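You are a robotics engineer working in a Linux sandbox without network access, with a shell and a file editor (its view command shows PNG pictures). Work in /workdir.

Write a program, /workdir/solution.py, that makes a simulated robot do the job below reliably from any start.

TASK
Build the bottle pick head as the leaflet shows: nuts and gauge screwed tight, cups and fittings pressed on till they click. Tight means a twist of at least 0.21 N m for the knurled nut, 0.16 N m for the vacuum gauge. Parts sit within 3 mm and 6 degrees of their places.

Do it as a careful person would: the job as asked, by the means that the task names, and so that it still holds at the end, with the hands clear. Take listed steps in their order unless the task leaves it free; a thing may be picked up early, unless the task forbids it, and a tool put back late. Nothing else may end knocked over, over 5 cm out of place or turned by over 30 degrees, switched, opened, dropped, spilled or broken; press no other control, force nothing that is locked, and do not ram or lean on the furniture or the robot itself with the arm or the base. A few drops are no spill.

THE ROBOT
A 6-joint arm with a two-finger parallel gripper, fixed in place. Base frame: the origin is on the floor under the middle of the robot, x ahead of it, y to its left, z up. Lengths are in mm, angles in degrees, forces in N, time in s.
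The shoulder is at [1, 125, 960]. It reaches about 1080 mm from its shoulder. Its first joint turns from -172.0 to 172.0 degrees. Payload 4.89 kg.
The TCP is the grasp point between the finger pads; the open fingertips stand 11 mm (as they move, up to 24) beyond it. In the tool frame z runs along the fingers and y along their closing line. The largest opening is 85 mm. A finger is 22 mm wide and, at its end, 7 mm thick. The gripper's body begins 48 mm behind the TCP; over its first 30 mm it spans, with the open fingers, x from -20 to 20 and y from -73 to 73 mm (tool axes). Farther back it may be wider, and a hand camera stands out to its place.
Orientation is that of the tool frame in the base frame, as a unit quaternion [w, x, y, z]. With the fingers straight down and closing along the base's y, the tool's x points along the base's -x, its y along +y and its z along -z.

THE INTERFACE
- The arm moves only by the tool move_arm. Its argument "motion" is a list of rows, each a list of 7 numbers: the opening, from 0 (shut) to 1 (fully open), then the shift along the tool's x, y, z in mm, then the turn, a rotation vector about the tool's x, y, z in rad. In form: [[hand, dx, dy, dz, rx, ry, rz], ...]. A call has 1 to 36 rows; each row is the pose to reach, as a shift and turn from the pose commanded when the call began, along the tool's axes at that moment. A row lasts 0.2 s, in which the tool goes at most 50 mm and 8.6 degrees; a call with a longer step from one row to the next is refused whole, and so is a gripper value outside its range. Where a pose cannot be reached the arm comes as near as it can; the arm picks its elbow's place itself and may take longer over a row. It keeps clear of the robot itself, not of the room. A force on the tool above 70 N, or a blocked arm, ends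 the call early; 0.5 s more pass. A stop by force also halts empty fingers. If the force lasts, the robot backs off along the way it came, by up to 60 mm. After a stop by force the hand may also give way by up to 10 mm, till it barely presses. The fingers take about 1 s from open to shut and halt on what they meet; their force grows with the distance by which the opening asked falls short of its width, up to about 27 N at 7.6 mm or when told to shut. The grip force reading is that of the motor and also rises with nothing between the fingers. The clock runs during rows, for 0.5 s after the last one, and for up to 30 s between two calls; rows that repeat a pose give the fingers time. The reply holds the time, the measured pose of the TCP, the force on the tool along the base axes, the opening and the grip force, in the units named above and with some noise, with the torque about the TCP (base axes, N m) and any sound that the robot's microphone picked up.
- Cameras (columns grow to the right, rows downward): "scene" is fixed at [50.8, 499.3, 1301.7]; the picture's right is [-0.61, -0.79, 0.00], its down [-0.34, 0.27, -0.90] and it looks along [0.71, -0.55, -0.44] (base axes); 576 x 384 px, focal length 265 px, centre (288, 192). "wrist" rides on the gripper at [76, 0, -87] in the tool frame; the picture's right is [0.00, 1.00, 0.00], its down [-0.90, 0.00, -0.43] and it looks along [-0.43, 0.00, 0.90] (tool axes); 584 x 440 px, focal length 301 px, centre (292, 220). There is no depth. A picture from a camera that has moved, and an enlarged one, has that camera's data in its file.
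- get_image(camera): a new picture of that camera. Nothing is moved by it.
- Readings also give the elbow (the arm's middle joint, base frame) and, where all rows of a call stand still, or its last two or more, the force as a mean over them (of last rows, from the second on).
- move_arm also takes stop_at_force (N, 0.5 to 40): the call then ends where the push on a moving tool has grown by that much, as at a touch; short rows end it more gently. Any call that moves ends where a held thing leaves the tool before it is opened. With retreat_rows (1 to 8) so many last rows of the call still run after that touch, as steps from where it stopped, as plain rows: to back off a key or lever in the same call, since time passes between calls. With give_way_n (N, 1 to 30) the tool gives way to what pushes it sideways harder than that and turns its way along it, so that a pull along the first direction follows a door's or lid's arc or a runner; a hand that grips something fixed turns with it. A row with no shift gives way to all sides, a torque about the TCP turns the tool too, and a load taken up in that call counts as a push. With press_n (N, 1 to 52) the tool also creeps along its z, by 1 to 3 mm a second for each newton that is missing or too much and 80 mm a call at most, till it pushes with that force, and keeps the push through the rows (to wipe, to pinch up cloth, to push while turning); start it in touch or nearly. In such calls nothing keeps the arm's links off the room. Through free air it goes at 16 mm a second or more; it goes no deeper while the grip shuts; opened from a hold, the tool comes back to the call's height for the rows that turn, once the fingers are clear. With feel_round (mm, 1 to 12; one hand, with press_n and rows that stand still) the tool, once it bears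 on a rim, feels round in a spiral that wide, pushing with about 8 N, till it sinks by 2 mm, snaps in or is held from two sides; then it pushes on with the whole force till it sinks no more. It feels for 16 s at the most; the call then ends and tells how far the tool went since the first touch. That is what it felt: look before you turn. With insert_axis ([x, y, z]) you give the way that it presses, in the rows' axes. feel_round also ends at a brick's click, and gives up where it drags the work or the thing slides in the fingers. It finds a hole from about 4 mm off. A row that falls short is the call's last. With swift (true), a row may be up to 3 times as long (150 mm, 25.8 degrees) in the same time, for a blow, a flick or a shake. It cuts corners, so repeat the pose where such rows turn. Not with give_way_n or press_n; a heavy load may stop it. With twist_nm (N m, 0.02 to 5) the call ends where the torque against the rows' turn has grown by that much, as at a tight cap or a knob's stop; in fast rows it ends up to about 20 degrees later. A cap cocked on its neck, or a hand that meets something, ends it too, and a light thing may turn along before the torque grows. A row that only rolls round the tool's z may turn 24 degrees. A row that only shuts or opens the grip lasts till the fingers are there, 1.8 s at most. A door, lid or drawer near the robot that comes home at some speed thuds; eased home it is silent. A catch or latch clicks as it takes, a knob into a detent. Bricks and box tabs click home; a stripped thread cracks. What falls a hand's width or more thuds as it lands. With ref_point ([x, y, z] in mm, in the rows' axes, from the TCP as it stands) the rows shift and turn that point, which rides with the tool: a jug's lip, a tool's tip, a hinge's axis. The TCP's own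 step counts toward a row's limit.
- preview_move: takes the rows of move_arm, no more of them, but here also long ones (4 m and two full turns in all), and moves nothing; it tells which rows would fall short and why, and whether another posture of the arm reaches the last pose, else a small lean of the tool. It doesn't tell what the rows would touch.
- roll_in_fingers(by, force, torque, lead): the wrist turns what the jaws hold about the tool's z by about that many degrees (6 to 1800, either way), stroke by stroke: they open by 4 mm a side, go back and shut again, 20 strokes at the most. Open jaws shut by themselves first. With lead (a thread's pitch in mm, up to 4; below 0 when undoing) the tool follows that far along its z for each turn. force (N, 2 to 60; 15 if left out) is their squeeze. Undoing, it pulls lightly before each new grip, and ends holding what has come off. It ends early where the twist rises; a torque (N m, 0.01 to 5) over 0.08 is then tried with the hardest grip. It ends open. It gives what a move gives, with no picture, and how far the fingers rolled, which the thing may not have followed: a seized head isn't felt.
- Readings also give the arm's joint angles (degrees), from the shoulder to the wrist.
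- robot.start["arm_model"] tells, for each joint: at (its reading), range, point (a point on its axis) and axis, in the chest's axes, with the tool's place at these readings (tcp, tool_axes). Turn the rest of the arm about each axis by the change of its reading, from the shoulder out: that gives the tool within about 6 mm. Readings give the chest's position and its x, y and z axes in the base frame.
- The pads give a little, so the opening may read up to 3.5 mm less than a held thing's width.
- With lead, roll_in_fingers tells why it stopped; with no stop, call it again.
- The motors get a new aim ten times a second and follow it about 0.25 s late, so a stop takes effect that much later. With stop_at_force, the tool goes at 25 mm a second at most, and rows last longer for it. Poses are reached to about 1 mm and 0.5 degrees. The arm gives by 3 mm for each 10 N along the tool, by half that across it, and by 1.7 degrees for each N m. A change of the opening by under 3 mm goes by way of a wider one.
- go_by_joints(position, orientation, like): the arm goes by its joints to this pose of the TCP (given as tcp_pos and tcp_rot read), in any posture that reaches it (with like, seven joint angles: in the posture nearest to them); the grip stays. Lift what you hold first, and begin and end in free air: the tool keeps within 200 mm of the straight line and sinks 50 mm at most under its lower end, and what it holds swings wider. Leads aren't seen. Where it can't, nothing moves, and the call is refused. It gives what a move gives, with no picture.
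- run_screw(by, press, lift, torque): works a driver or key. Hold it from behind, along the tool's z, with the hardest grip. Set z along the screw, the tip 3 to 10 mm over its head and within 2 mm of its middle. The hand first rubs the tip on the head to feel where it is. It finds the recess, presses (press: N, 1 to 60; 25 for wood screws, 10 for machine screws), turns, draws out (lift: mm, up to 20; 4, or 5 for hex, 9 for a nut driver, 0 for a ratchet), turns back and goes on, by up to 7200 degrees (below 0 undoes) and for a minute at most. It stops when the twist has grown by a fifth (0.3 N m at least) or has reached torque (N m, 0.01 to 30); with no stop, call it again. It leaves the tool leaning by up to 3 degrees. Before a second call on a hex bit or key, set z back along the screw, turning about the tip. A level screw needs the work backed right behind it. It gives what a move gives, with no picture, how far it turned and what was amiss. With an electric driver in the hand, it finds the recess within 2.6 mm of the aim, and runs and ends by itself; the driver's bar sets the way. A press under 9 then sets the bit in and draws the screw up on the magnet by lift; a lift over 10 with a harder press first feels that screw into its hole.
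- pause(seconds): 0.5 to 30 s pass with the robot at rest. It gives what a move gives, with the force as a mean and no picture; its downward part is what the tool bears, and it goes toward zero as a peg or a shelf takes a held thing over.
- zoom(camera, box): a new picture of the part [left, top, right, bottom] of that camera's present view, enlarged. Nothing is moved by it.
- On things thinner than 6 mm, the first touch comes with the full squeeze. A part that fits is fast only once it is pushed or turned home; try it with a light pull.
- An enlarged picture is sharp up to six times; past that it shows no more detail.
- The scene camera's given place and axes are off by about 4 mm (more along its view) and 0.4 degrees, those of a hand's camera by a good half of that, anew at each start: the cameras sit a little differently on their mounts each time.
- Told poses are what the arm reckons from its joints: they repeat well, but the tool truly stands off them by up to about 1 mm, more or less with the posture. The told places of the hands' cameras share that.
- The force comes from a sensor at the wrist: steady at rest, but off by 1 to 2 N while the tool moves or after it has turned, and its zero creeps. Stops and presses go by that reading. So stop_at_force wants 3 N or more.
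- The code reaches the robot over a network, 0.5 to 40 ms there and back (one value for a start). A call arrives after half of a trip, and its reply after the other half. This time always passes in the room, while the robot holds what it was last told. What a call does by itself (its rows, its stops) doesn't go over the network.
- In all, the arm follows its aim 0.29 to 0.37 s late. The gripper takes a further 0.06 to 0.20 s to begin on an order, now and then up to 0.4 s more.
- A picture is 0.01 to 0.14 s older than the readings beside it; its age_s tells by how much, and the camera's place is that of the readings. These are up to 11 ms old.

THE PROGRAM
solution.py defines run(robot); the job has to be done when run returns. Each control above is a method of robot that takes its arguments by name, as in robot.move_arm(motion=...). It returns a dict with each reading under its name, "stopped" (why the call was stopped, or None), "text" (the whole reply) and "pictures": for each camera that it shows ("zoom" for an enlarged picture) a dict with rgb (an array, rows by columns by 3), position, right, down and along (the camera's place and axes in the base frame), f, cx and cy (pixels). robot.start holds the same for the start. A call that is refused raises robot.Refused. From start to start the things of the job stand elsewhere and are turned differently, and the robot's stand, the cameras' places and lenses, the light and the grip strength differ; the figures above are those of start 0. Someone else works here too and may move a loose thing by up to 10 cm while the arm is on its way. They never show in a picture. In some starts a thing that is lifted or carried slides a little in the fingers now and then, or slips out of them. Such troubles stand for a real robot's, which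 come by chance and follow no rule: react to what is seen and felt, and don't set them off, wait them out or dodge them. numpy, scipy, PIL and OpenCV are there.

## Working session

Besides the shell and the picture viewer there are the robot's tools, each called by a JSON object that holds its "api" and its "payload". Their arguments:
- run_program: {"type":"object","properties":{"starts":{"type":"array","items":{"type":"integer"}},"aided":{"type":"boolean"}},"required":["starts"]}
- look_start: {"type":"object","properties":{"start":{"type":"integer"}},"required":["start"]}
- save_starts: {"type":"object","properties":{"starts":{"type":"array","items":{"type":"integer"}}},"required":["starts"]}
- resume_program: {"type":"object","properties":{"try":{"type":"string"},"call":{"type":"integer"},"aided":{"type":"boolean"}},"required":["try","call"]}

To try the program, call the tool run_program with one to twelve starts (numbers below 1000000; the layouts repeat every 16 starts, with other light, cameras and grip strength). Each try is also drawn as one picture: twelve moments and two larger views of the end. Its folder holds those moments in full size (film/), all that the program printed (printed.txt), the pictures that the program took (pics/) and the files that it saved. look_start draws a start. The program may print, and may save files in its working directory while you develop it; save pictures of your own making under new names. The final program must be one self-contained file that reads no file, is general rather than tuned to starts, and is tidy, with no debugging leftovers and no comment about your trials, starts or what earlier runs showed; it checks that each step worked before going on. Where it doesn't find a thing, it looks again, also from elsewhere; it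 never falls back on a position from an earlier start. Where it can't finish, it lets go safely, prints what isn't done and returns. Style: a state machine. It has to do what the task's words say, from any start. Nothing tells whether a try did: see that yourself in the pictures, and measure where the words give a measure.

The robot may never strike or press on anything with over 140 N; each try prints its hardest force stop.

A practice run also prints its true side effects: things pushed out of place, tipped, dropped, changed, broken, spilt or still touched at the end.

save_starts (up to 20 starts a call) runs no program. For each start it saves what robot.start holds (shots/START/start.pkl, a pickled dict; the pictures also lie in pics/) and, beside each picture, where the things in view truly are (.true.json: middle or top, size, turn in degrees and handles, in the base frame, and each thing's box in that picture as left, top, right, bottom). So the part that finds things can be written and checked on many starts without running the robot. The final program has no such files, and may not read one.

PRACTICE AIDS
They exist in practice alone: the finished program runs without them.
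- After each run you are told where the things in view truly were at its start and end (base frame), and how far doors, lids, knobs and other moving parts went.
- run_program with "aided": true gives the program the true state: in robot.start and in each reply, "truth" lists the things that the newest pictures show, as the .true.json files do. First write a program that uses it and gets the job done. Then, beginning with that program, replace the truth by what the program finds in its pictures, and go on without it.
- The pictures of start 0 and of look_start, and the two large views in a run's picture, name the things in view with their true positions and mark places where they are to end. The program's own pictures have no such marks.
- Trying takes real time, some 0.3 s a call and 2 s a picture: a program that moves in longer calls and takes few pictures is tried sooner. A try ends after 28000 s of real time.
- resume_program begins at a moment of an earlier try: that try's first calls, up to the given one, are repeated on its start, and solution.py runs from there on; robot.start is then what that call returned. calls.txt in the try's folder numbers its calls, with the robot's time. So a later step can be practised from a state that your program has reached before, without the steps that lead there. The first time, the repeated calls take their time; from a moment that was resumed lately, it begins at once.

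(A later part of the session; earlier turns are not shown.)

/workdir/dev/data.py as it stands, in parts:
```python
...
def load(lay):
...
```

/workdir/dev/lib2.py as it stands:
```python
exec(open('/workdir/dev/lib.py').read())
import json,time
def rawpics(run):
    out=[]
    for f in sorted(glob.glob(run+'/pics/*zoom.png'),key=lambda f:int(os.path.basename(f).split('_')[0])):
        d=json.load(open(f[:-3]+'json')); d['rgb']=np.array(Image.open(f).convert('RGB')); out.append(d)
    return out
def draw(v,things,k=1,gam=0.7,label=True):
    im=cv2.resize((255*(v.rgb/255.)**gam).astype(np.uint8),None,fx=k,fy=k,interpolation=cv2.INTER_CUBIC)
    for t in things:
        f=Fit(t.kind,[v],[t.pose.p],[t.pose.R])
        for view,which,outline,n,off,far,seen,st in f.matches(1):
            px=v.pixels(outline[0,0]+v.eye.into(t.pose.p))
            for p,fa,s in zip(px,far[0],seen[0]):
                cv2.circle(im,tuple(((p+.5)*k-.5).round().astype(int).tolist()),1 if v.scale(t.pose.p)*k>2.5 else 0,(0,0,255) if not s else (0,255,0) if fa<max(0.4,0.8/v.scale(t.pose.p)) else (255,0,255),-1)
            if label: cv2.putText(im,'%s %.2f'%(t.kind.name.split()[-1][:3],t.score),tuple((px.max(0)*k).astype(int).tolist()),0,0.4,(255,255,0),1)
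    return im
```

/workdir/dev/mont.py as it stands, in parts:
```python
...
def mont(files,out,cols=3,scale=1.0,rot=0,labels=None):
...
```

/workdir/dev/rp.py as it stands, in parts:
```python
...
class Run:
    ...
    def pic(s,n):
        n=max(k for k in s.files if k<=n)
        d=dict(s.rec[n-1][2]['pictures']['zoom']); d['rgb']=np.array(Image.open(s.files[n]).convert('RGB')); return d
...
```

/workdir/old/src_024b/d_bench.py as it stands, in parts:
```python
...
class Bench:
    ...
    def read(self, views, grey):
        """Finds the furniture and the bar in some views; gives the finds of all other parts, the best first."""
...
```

{"api": "run_program", "payload": {"starts": [144,145,150,152,153,154,158,159]}}

```text
start 144: the program ran to its end; ended at 1818 s after 605 calls; force stops 0; side effects: none; picture: runs/030_start144/film.png
truly, at the start (base frame, mm): coil spring middle [603.0, 575.0, 752.0], turned -80.0 degrees; cup stem middle [803.0, 556.0, 790.0], turned -5.0 degrees; coil spring middle [788.0, 339.0, 752.0], turned 152.0 degrees; cup stem middle [798.0, 504.0, 790.0], turned -5.0 degrees; coil spring middle [884.0, 531.0, 752.0], turned 141.0 degrees; cup stem middle [793.0, 453.0, 790.0], turned -5.0 degrees; cup stem middle [788.0, 401.0, 790.0], turned -5.0 degrees; spacer sleeve middle [886.0, 465.0, 754.0], turned -27.0 degrees; spacer sleeve middle [715.0, 462.0, 772.0], turned 118.0 degrees; keeper bar middle [583.0, 189.0, 756.0], turned -95.0 degrees; suction cup middle [681.0, -302.0, 755.0], turned 72.0 degrees; suction cup middle [746.0, -283.0, 754.0], turned -23.0 degrees; suction cup middle [600.0, -193.0, 755.0], turned -8.0 degrees; suction cup middle [840.0, -249.0, 755.0], turned 38.0 degrees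; knurled nut middle [557.0, 208.0, 750.0], turned 120.0 degrees; blue air fitting middle [656.0, 129.0, 758.0], turned 95.0 degrees
truly, at the end (base frame, mm): coil spring middle [770.0, 72.0, 800.0], turned -107.0 degrees; cup stem middle [770.0, 72.0, 816.0], turned -35.0 degrees; coil spring middle [770.0, 176.0, 800.0], turned 63.0 degrees; cup stem middle [770.0, 124.0, 816.0], turned -36.0 degrees; coil spring middle [770.0, 124.0, 800.0], turned -78.0 degrees; cup stem middle [770.0, 176.0, 816.0], turned -20.0 degrees; coil spring middle [770.0, 229.0, 800.0], turned 160.0 degrees; cup stem middle [770.0, 228.0, 816.0], turned -20.0 degrees; spacer sleeve middle [770.0, 10.0, 806.0], turned -87.0 degrees; spacer sleeve middle [770.0, 290.0, 806.0], turned 115.0 degrees; keeper bar middle [770.0, 150.0, 824.0], turned -90.0 degrees; suction cup middle [770.0, 72.0, 868.0], turned 162.0 degrees; suction cup middle [770.0, 124.0, 868.0], turned 100.0 degrees; suction cup middle [771.0, 176.0, 868.0], turned 98.0 degrees; suction cup middle [770.0, 228.0, 868.0], turned 37.0 degrees; knurled nut middle [770.0, 290.0, 835.0], turned 42.0 degrees
look: the vacuum gauge is no longer where it was
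The pick head is built.
cpu 110 wall 1606

start 145: the program ran to its end; ended at 1761 s after 580 calls; force stops 0; side effects: none; picture: runs/030_start145/film.png
truly, at the start (base frame, mm): coil spring middle [563.0, 670.0, 752.0], turned -4.0 degrees; cup stem middle [471.0, 685.0, 790.0], turned 40.0 degrees; coil spring middle [479.0, 542.0, 770.0], turned 111.0 degrees; cup stem middle [505.0, 646.0, 790.0], turned 40.0 degrees; cup stem middle [538.0, 606.0, 790.0], turned 40.0 degrees; coil spring middle [427.0, 583.0, 770.0], turned 154.0 degrees; cup stem middle [571.0, 566.0, 790.0], turned 40.0 degrees; spacer sleeve middle [542.0, 507.0, 772.0], turned 98.0 degrees; spacer sleeve middle [556.0, 364.0, 774.0], turned -65.0 degrees; keeper bar middle [629.0, 273.0, 756.0], turned -46.0 degrees; suction cup middle [602.0, 163.0, 755.0], turned 60.0 degrees; suction cup middle [689.0, 143.0, 755.0], turned -63.0 degrees; suction cup middle [917.0, 251.0, 773.0], turned -114.0 degrees; suction cup middle [1050.0, 298.0, 755.0], turned -119.0 degrees; knurled nut middle [419.0, 352.0, 747.0], turned 171.0 degrees; blue air fitting middle [856.0, 2.0, 758.0], turned 113.0 degrees
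truly, at the end (base frame, mm): coil spring middle [667.0, 422.0, 800.0], turned -19.0 degrees; cup stem middle [742.0, 348.0, 816.0], turned 40.0 degrees; coil spring middle [630.0, 459.0, 800.0], turned 93.0 degrees; cup stem middle [705.0, 385.0, 816.0], turned 37.0 degrees; coil spring middle [741.0, 347.0, 800.0], turned -59.0 degrees; cup stem middle [667.0, 421.0, 816.0], turned 40.0 degrees; coil spring middle [705.0, 384.0, 800.0], turned 121.0 degrees; cup stem middle [631.0, 459.0, 816.0], turned 37.0 degrees; spacer sleeve middle [587.0, 502.0, 806.0], turned -171.0 degrees; spacer sleeve middle [785.0, 304.0, 806.0], turned -67.0 degrees; keeper bar middle [686.0, 403.0, 824.0], turned -45.0 degrees; suction cup middle [667.0, 421.0, 868.0], turned 75.0 degrees; suction cup middle [705.0, 385.0, 868.0], turned -122.0 degrees; suction cup middle [631.0, 459.0, 868.0], turned -114.0 degrees; suction cup middle [741.0, 348.0, 868.0], turned -101.0 degrees; knurled nut middle [587.0, 502.0, 835.0], turned 147.0 degrees
The pick head is built.
cpu 104 wall 1581

start 150: the program ran to its end; ended at 1884 s after 661 calls; force stops 0; side effects: none; picture: runs/030_start150/film.png
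truly, at the start (base frame, mm): cup stem middle [740.0, 538.0, 790.0], turned 0.0 degrees; coil spring middle [515.0, 481.0, 752.0], turned -49.0 degrees; cup stem middle [740.0, 486.0, 790.0], turned 0.0 degrees; coil spring middle [514.0, 392.0, 752.0], turned 112.0 degrees; cup stem middle [740.0, 434.0, 790.0], turned 0.0 degrees; coil spring middle [781.0, 408.0, 752.0], turned -6.0 degrees; cup stem middle [740.0, 382.0, 790.0], turned 0.0 degrees; spacer sleeve middle [634.0, 501.0, 772.0], turned 13.0 degrees; spacer sleeve middle [569.0, 602.0, 754.0], turned 105.0 degrees; keeper bar middle [555.0, 150.0, 756.0], turned -90.0 degrees; suction cup middle [531.0, -106.0, 755.0], turned 73.0 degrees; suction cup middle [551.0, -173.0, 755.0], turned 155.0 degrees; suction cup middle [731.0, -29.0, 756.0], turned -3.0 degrees; knurled nut middle [491.0, 208.0, 747.0], turned 121.0 degrees; red air fitting middle [793.0, -31.0, 758.0], turned 39.0 degrees; vacuum gauge middle [849.0, -63.0, 759.0], turned 5.0 degrees
truly, at the end (base frame, mm): coil spring middle [720.0, 71.0, 800.0], turned 114.0 degrees; cup stem middle [720.0, 72.0, 816.0], turned -15.0 degrees; coil spring middle [720.0, 124.0, 800.0], turned -78.0 degrees; cup stem middle [720.0, 124.0, 816.0], turned 79.0 degrees; coil spring middle [720.0, 176.0, 800.0], turned 77.0 degrees; cup stem middle [720.0, 176.0, 816.0], turned -15.0 degrees; coil spring middle [720.0, 229.0, 800.0], turned 9.0 degrees; cup stem middle [720.0, 229.0, 816.0], turned -15.0 degrees; spacer sleeve middle [720.0, 290.0, 806.0], turned -4.0 degrees; spacer sleeve middle [720.0, 10.0, 806.0], turned 128.0 degrees; keeper bar middle [720.0, 150.0, 824.0], turned -90.0 degrees; suction cup middle [720.0, 124.0,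 868.0], turned 163.0 degrees; suction cup middle [720.0, 72.0, 868.0], turned -115.0 degrees; suction cup middle [720.0, 229.0, 868.0], turned -101.0 degrees; suction cup middle [720.0, 176.0, 868.0], turned -15.0 degrees; knurled nut middle [720.0, 290.0, 835.0], turned 109.0 degrees
put: the spacer sleeve slipped out of the fingers
put: the cup stem slipped out of the fingers
The pick head is built.
cpu 131 wall 1683

start 152: the program ran to its end; ended at 1871 s after 613 calls; force stops 0; side effects: none; picture: runs/030_start152/film.png
truly, at the start (base frame, mm): coil spring middle [765.0, 534.0, 752.0], turned -169.0 degrees; cup stem middle [799.0, 445.0, 790.0], turned 0.0 degrees; coil spring middle [724.0, 530.0, 752.0], turned 22.0 degrees; cup stem middle [800.0, 393.0, 790.0], turned 0.0 degrees; coil spring middle [587.0, 153.0, 748.0], turned -92.0 degrees; cup stem middle [800.0, 341.0, 790.0], turned 0.0 degrees; coil spring middle [627.0, 430.0, 752.0], turned 32.0 degrees; cup stem middle [800.0, 289.0, 790.0], turned 0.0 degrees; spacer sleeve middle [662.0, 104.0, 749.0], turned -85.0 degrees; spacer sleeve middle [584.0, 478.0, 754.0], turned 166.0 degrees; keeper bar middle [611.0, 20.0, 756.0], turned -92.0 degrees; suction cup middle [539.0, -7.0, 755.0], turned 89.0 degrees; suction cup middle [844.0, -368.0, 755.0], turned 2.0 degrees; suction cup middle [752.0, -410.0, 755.0], turned -65.0 degrees; suction cup middle [673.0, -96.0, 755.0], turned 83.0 degrees; knurled nut middle [877.0, 358.0, 747.0], turned -105.0 degrees
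truly, at the end (base frame, mm): coil spring middle [770.0, -30.0, 800.0], turned 149.0 degrees; cup stem middle [770.0, -29.0, 816.0], turned -14.0 degrees; coil spring middle [770.0, 24.0, 800.0], turned -23.0 degrees; cup stem middle [770.0, 24.0, 816.0], turned -16.0 degrees; coil spring middle [770.0, 128.0, 800.0], turned 45.0 degrees; cup stem middle [770.0, 76.0, 816.0], turned -15.0 degrees; coil spring middle [770.0, 76.0, 800.0], turned 2.0 degrees; cup stem middle [770.0, 128.0, 816.0], turned 1.0 degrees; spacer sleeve middle [770.0, 190.0, 806.0], turned -67.0 degrees; spacer sleeve middle [771.0, -90.0, 806.0], turned 165.0 degrees; keeper bar middle [770.0, 50.0, 824.0], turned -90.0 degrees; suction cup middle [770.0, 76.0, 868.0], turned 133.0 degrees; suction cup middle [770.0, 24.0, 868.0], turned -15.0 degrees; suction cup middle [770.0, -29.0, 868.0], turned -65.0 degrees; suction cup middle [770.0, 128.0, 868.0], turned -61.0 degrees; knurled nut middle [770.0, -90.0, 835.0], turned -127.0 degrees
The pick head is built.
cpu 133 wall 1738

start 153: the program ran to its end; ended at 1756 s after 595 calls; force stops 0; side effects: none; picture: runs/030_start153/film.png
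truly, at the start (base frame, mm): coil spring middle [530.0, 535.0, 752.0], turned 126.0 degrees; cup stem middle [690.0, 588.0, 790.0], turned 0.0 degrees; coil spring middle [752.0, 511.0, 752.0], turned -102.0 degrees; cup stem middle [690.0, 536.0, 790.0], turned 0.0 degrees; coil spring middle [735.0, 392.0, 752.0], turned 125.0 degrees; cup stem middle [690.0, 484.0, 790.0], turned 0.0 degrees; coil spring middle [562.0, 492.0, 770.0], turned 30.0 degrees; cup stem middle [690.0, 432.0, 790.0], turned 0.0 degrees; spacer sleeve middle [569.0, 359.0, 754.0], turned 67.0 degrees; spacer sleeve middle [591.0, 610.0, 772.0], turned 44.0 degrees; keeper bar middle [482.0, 286.0, 756.0], turned -96.0 degrees; suction cup middle [744.0, 149.0, 755.0], turned -84.0 degrees; suction cup middle [599.0, -91.0, 773.0], turned 72.0 degrees; suction cup middle [499.0, -170.0, 755.0], turned 82.0 degrees; suction cup middle [470.0, -97.0, 755.0], turned 19.0 degrees; knurled nut middle [460.0, 535.0, 747.0], turned -93.0 degrees
truly, at the end (base frame, mm): coil spring middle [670.0, 122.0, 800.0], turned 124.0 degrees; cup stem middle [670.0, 122.0, 816.0], turned -33.0 degrees; coil spring middle [670.0, 174.0, 800.0], turned -102.0 degrees; cup stem middle [670.0, 174.0, 816.0], turned -15.0 degrees; coil spring middle [670.0, 279.0, 800.0], turned 138.0 degrees; cup stem middle [670.0, 226.0, 816.0], turned -15.0 degrees; coil spring middle [670.0, 226.0, 800.0], turned 90.0 degrees; cup stem middle [670.0, 279.0, 816.0], turned -1.0 degrees; spacer sleeve middle [670.0, 340.0, 806.0], turned 82.0 degrees; spacer sleeve middle [670.0, 60.0, 806.0], turned 44.0 degrees; keeper bar middle [670.0, 201.0, 824.0], turned -90.0 degrees; suction cup middle [670.0, 226.0,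 868.0], turned -40.0 degrees; suction cup middle [670.0, 279.0, 868.0], turned 87.0 degrees; suction cup middle [670.0, 122.0, 868.0], turned 110.0 degrees; suction cup middle [670.0, 174.0, 868.0], turned 49.0 degrees; knurled nut middle [670.0, 60.0, 835.0], turned -117.0 degrees
The pick head is built.
cpu 124 wall 1679

start 154: the program ran to its end; ended at 2148 s after 783 calls; force stops 0; side effects: none; picture: runs/030_start154/film.png
truly, at the start (base frame, mm): cup stem middle [762.0, -213.0, 790.0], turned -45.0 degrees; coil spring middle [545.0, -271.0, 752.0], turned 45.0 degrees; cup stem middle [726.0, -250.0, 790.0], turned -45.0 degrees; coil spring middle [686.0, -424.0, 752.0], turned -67.0 degrees; cup stem middle [689.0, -287.0, 790.0], turned -45.0 degrees; cup stem middle [652.0, -324.0, 790.0], turned -45.0 degrees; spacer sleeve middle [600.0, -266.0, 772.0], turned -132.0 degrees; spacer sleeve middle [794.0, -278.0, 754.0], turned 165.0 degrees; keeper bar middle [351.0, -370.0, 756.0], turned -133.0 degrees; suction cup middle [369.0, -684.0, 755.0], turned 58.0 degrees; suction cup middle [289.0, -546.0, 755.0], turned -62.0 degrees; suction cup middle [174.0, -520.0, 755.0], turned -34.0 degrees; suction cup middle [405.0, -636.0, 755.0], turned 103.0 degrees; knurled nut middle [594.0, -478.0, 747.0], turned -60.0 degrees; blue air fitting middle [500.0, -503.0, 766.0], turned -84.0 degrees; knurled nut middle [622.0, -202.0, 765.0], turned -56.0 degrees
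truly, at the end (base frame, mm): coil spring middle [455.0, -492.0, 800.0], turned 136.0 degrees; cup stem middle [419.0, -529.0, 816.0], turned -136.0 degrees; coil spring middle [492.0, -456.0, 800.0], turned -59.0 degrees; cup stem middle [455.0, -492.0, 816.0], turned -60.0 degrees; coil spring middle [529.0, -418.0, 800.0], turned -65.0 degrees; cup stem middle [493.0, -455.0, 816.0], turned -61.0 degrees; coil spring middle [419.0, -529.0, 800.0], turned -127.0 degrees; cup stem middle [530.0, -418.0, 816.0], turned -46.0 degrees; spacer sleeve middle [572.0, -375.0, 806.0], turned 155.0 degrees; spacer sleeve middle [375.0, -573.0, 806.0], turned 164.0 degrees; keeper bar middle [474.0, -474.0, 824.0], turned -135.0 degrees; suction cup middle [455.0, -492.0, 868.0], turned -2.0 degrees; suction cup middle [530.0, -418.0, 868.0], turned 43.0 degrees; suction cup middle [419.0, -529.0, 868.0], turned -52.0 degrees; suction cup middle [493.0, -455.0, 868.0], turned 88.0 degrees; knurled nut middle [573.0, -375.0, 835.0], turned -143.0 degrees
pick: the spacer sleeve seems to have moved
look: the spacer sleeve is no longer where it was
put: the cup stem slipped out of the fingers
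put: the cup stem slipped out of the fingers
put: the suction cup sits badly in the fingers
put: the suction cup slipped out of the fingers
The pick head is built.
cpu 198 wall 1934

start 158: the program ran to its end; ended at 1698 s after 594 calls; force stops 0; side effects: none; picture: runs/030_start158/film.png
truly, at the start (base frame, mm): coil spring middle [572.0, 486.0, 752.0], turned 112.0 degrees; cup stem middle [801.0, 486.0, 790.0], turned 13.0 degrees; coil spring middle [524.0, 444.0, 752.0], turned 114.0 degrees; cup stem middle [812.0, 435.0, 790.0], turned 13.0 degrees; coil spring middle [482.0, 104.0, 752.0], turned -10.0 degrees; cup stem middle [824.0, 384.0, 790.0], turned 13.0 degrees; coil spring middle [624.0, 527.0, 752.0], turned 178.0 degrees; cup stem middle [835.0, 333.0, 790.0], turned 13.0 degrees; spacer sleeve middle [820.0, 157.0, 754.0], turned -79.0 degrees; spacer sleeve middle [668.0, 367.0, 754.0], turned 179.0 degrees; keeper bar middle [540.0, 59.0, 756.0], turned -90.0 degrees; suction cup middle [615.0, -416.0, 755.0], turned -76.0 degrees; suction cup middle [630.0, -277.0, 755.0], turned 113.0 degrees; suction cup middle [839.0, -199.0, 773.0], turned -180.0 degrees; suction cup middle [523.0, -273.0, 755.0], turned -128.0 degrees; knurled nut middle [695.0, 505.0, 747.0], turned 109.0 degrees
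truly, at the end (base frame, mm): coil spring middle [720.0, 24.0, 800.0], turned 59.0 degrees; cup stem middle [720.0, -29.0, 816.0], turned -2.0 degrees; coil spring middle [720.0, 76.0, 800.0], turned 83.0 degrees; cup stem middle [720.0, 24.0, 816.0], turned -2.0 degrees; coil spring middle [720.0, 129.0, 800.0], turned -13.0 degrees; cup stem middle [720.0, 76.0, 816.0], turned -3.0 degrees; coil spring middle [720.0, -28.0, 800.0], turned 133.0 degrees; cup stem middle [720.0, 128.0, 816.0], turned -6.0 degrees; spacer sleeve middle [720.0, 190.0, 806.0], turned -78.0 degrees; spacer sleeve middle [720.0, -90.0, 806.0], turned 160.0 degrees; keeper bar middle [720.0, 49.0, 824.0], turned -90.0 degrees; suction cup middle [720.0, -29.0, 868.0], turned -76.0 degrees; suction cup middle [720.0, 76.0, 868.0], turned 173.0 degrees; suction cup middle [720.0, 128.0, 868.0], turned -180.0 degrees; suction cup middle [720.0, 24.0, 868.0], turned -128.0 degrees; knurled nut middle [720.0, -90.0, 835.0], turned 161.0 degrees
put: the coil spring slipped out of the fingers
The pick head is built.
cpu 105 wall 1496

start 159: the program ran to its end; ended at 1894 s after 638 calls; force stops 0; side effects: none; picture: runs/030_start159/film.png
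truly, at the start (base frame, mm): coil spring middle [656.0, 631.0, 752.0], turned 97.0 degrees; cup stem middle [658.0, 553.0, 790.0], turned 7.0 degrees; coil spring middle [467.0, 237.0, 748.0], turned -89.0 degrees; cup stem middle [665.0, 501.0, 790.0], turned 7.0 degrees; coil spring middle [746.0, 532.0, 752.0], turned 140.0 degrees; cup stem middle [672.0, 450.0, 790.0], turned 7.0 degrees; coil spring middle [781.0, 404.0, 752.0], turned -105.0 degrees; cup stem middle [678.0, 398.0, 790.0], turned 7.0 degrees; spacer sleeve middle [774.0, 472.0, 754.0], turned 26.0 degrees; spacer sleeve middle [715.0, 299.0, 754.0], turned 168.0 degrees; keeper bar middle [505.0, 150.0, 756.0], turned -90.0 degrees; suction cup middle [463.0, 26.0, 755.0], turned 158.0 degrees; suction cup middle [634.0, -71.0, 773.0], turned -81.0 degrees; suction cup middle [748.0, -60.0, 755.0], turned -55.0 degrees; suction cup middle [784.0, -185.0, 755.0], turned -68.0 degrees; knurled nut middle [524.0, 319.0, 752.0], turned -43.0 degrees
truly, at the end (base frame, mm): coil spring middle [670.0, 71.0, 800.0], turned 52.0 degrees; cup stem middle [670.0, 71.0, 816.0], turned -23.0 degrees; coil spring middle [670.0, 229.0, 800.0], turned 114.0 degrees; cup stem middle [670.0, 124.0, 816.0], turned -8.0 degrees; coil spring middle [670.0, 124.0, 800.0], turned 110.0 degrees; cup stem middle [670.0, 176.0, 816.0], turned -8.0 degrees; coil spring middle [670.0, 176.0, 800.0], turned -119.0 degrees; cup stem middle [670.0, 229.0, 816.0], turned -8.0 degrees; spacer sleeve middle [670.0, 10.0, 806.0], turned 25.0 degrees; spacer sleeve middle [670.0, 290.0, 806.0], turned -178.0 degrees; keeper bar middle [670.0, 151.0, 824.0], turned -90.0 degrees; suction cup middle [670.0, 176.0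, 868.0], turned -156.0 degrees; suction cup middle [670.0, 229.0, 868.0], turned -81.0 degrees; suction cup middle [670.0, 124.0, 868.0], turned -11.0 degrees; suction cup middle [670.0, 71.0, 868.0], turned 116.0 degrees; knurled nut middle [670.0, 10.0, 835.0], turned -73.0 degrees
put: the coil spring slipped out of the fingers
The pick head is built.
cpu 130 wall 1748
```

```bash
cd /workdir && cat > tmp/ends.py <<'E'
exec(open('/workdir/dev/rp.py').read())
ims=[];labs=[]
for s in sys.argv[1:]:
    R=Run(int(s))
    for n in sorted(R.files)[-2:]: ims.append((255*(R.pic(n)['rgb']/255.)**.7).astype(np.uint8)); labs.append(s)
mont(ims,'tmp/m.png',4,0.66,labels=labs)
E
python tmp/ends.py 144 145 150 152 153 154 158 159; for s in 144 145 150 152 153 154 158 159; do echo "== $s"; ./lg $s 0 9999 200 | grep -E "slid=True|lower False|tight False|TROUBLE|SHOVE|shove|first" | cut -c1-110; done
```

```text
== 144
#261 PLAN nut [-162.6 58. -41.9] tilt 36 s0.69 first 
#496 TROUBLE look the vacuum gauge is no longer where it was
== 145
== 150
#99 TROUBLE put the spacer sleeve slipped out of the fingers
#261 TROUBLE put the cup stem slipped out of the fingers
== 152
#410 hold slid=True [5.4 -0. 22.1] slant 43.8 | still s0.32 
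== 153
== 154
#73 TROUBLE pick the spacer sleeve seems to have moved
#80 TROUBLE look the spacer sleeve is no longer where it was
#287 TROUBLE put the cup stem slipped out of the fingers
#315 TROUBLE put the cup stem slipped out of the fingers
#514 hold slid=True [3.8 -0.1 18.] slant 135.4 | still s0.06 
#514 TROUBLE put the suction cup sits badly in the fingers
#543 TROUBLE put the suction cup slipped out of the fingers
== 158
#154 TROUBLE put the coil spring slipped out of the fingers
== 159
#128 TROUBLE put the coil spring slipped out of the fingers
#306 PLAN nut [-87.9 -70.7 -41.5] tilt 35 s0.64 first 
```

View /workdir/tmp/m.png

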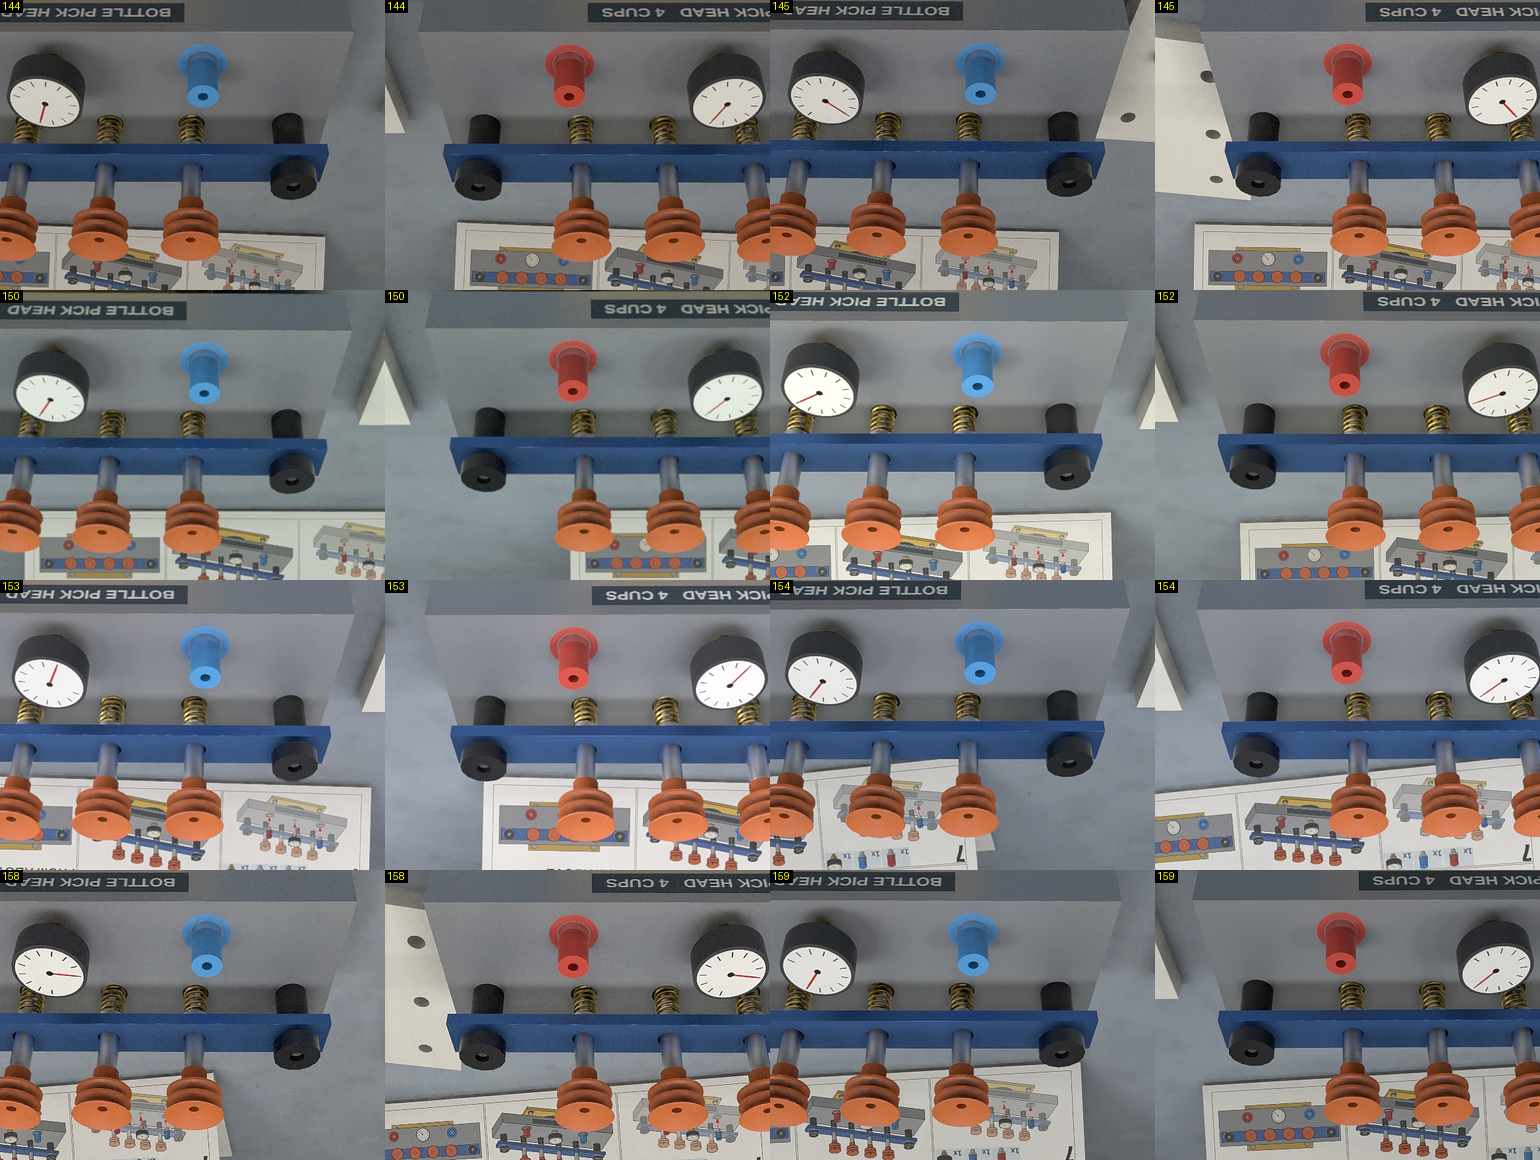

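```bash
cd /workdir && cat > tmp/ver.py <<'E'
import pickle,glob,sys
for s in sys.argv[1:]:
    d=sorted(glob.glob('/workdir/runs/*_start%s'%s))[-1]; rec=pickle.load(open(d+'/rec.pkl','rb'))[1]
    rs=[(f,k,r) for f,k,r in rec if not isinstance(r,str)]
    print(s,'snaps',sum('snap' in str(r.get('heard')) for f,k,r in rs),'other',[r['heard'] for f,k,r in rs if r.get('heard') and 'snap' not in str(r['heard'])],'twist',[(k['torque'],r['stopped'][-16:]) for f,k,r in rs if f=='roll_in_fingers' and r['stopped']],'refused',len(rec)-len(rs),'maxF %.0f'%max(sum(x*x for x in r['wrist_force'])**.5 for f,k,r in rs if 'wrist_force' in r))
E
python tmp/ver.py 144 145 150 152 153 154 158 159; ./lg 154 270 335 150 | grep -v examine; ./lg 154 500 600 170 | grep -v examine
```

```text
144 snaps 6 other [] twist [(0.32, 'torque asked for'), (0.32, 'torque asked for'), (0.25, 'torque asked for')] refused 0 maxF 10
145 snaps 6 other [] twist [(0.32, 'torque asked for'), (0.32, 'torque asked for'), (0.25, 'torque asked for')] refused 0 maxF 9
150 snaps 6 other [] twist [(0.32, 'torque asked for'), (0.32, 'torque asked for'), (0.25, 'torque asked for')] refused 0 maxF 4
152 snaps 6 other [] twist [(0.32, 'torque asked for'), (0.32, 'torque asked for'), (0.25, 'torque asked for')] refused 0 maxF 8
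153 snaps 6 other [] twist [(0.32, 'torque asked for'), (0.32, 'torque asked for'), (0.25, 'torque asked for')] refused 0 maxF 5
154 snaps 6 other [] twist [(0.32, 'torque asked for'), (0.32, 'torque asked for'), (0.25, 'torque asked for')] refused 0 maxF 11
158 snaps 6 other [] twist [(0.32, 'torque asked for'), (0.32, 'torque asked for'), (0.25, 'torque asked for')] refused 0 maxF 5
159 snaps 6 other [] twist [(0.32, 'torque asked for'), (0.32, 'torque asked for'), (0.25, 'torque asked for')] refused 0 maxF 10
#270 > move stop_=3.5 | row 31: touch | F [0.1, -0.1, 0.0] w 12.1 
#270 lower True off [-0.3 -0.1 -0.2] lean 0 
#280 PLAN stem [69.6 388.1 -2.7] tilt 0 s0.65 cost 0.7 lean 0 hold [0. 0. 31.3] slant 0 open 25 -> SEAT 
#286 > move | row 10: the held thing left the tool; the commanded pose is now the measured one | F [-0.4, -1.4, -0.5] w 0.0 
#287 TROUBLE put the cup stem slipped out of the fingers
#304 SEARCH [135. 305. 49.]: stem [110. 311.2 -33.6] tilt 109 s0.69; stem [-20.3 165.8 -37.8] tilt 96 s0.32; stem [51. 153.1 42.6] tilt 156 s0.30 (6s)
#308 PLAN stem [110. 311. -33.8] tilt 108 s0.68 cost 5.6 lean 3 hold [19.1 0. 17.] slant 105 open 25 -> stem [190. 190. -43.1] tilt 90 s0.00 
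#314 > move | row 18: the held thing left the tool; the commanded pose is now the measured one | F [2.2, 3.0, 2.6] w 0.0 
#315 TROUBLE put the cup stem slipped out of the fingers
#332 SEARCH [189. 205. 0.]: stem [136.8 211.8 -42.5] tilt 89 s0.59; stem [63.9 32.7 23.7] tilt 111 s0.35; stem [69.4 73.7 45.2] tilt 168 s0.31; stem [
#506 PLAN cup [-129.4 -245.5 -36.8] tilt 180 s0.70 cost 21.2 lean 45 hold [1.3 0. 16.3] slant 135 open 46 -> cup [-40. -490. -35.5] tilt 88 s0.00 (8s)
#514 hold slid=True [3.8 -0.1 18.] slant 135.4 | still s0.06 
#514 TROUBLE put the suction cup sits badly in the fingers
#516 hold slid=False [3.8 -0.1 18.] slant 135.4 | still s0.62 
#518 > move stop_=4 | row 21: touch | F [0.0, -0.2, 1.1] w 31.9 
#532 SEARCH [-58. -463. 0.]: cup [-39.6 -490.8 -36.2] tilt 180 s0.75 
#536 PLAN cup [-40. -490.6 -36.5] tilt 180 s0.72 cost 20.6 lean 45 hold [1.3 0. 16.3] slant 135 open 46 -> cup [-40. -490. -35.5] tilt 88 s0.00 (11s)
#542 > move | row 28: the held thing left the tool; the commanded pose is now the measured one | F [3.5, 0.3, 1.3] w 0.0 
#543 TROUBLE put the suction cup slipped out of the fingers
#556 SEARCH [-33. -483. 4.]: 
```

```bash
cd /workdir && ./lg 154 556 640 200 | head -20
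```

```text
#556 SEARCH [-33. -483. 4.]: 
#618 survey gauge [-139.7 -293.1 -31.6] tilt 1 s0.74; fitting [-167.3 -85. -33.6] tilt 0 s0.76; cup [147.8 -575.1 -36.7] tilt 88 s0.66; fitting [88.9 -1.7 -25.3] tilt 1 s0.46 MISSING set() (27s)
#622 examine cup [147.8 -575.1 -36.7] tilt 88 s0.66 -> [-0.5 -0. 1.] tilt 88 s0.68 
#622 PLAN cup [147.3 -575.1 -35.7] tilt 88 s0.68 cost 6.4 lean 15 hold [-3.6 0. 17.9] slant 90 open 46 -> cup [-40. -490. -37.8] tilt 58 s0.00 
#629 hold slid=False [-2.9 -0.1 17.8] slant 90.4 | still s0.64 
#631 > move stop_=3.5 | row 7: touch | F [0.2, 0.1, 0.7] w 32.8 
#631 lower True off [0.1 -0. 0.6] lean 32 
#637 examine cup [-40. -490. -37.8] tilt 58 s0.00 -> [0.3 -1.2 -0.2] tilt 56 s0.73 
#637 PLAN cup [-39.7 -491.2 -38.] tilt 56 s0.73 cost 3.8 lean 26 hold [-3.3 0. 22.1] slant 30 open 46 -> SEAT 
```

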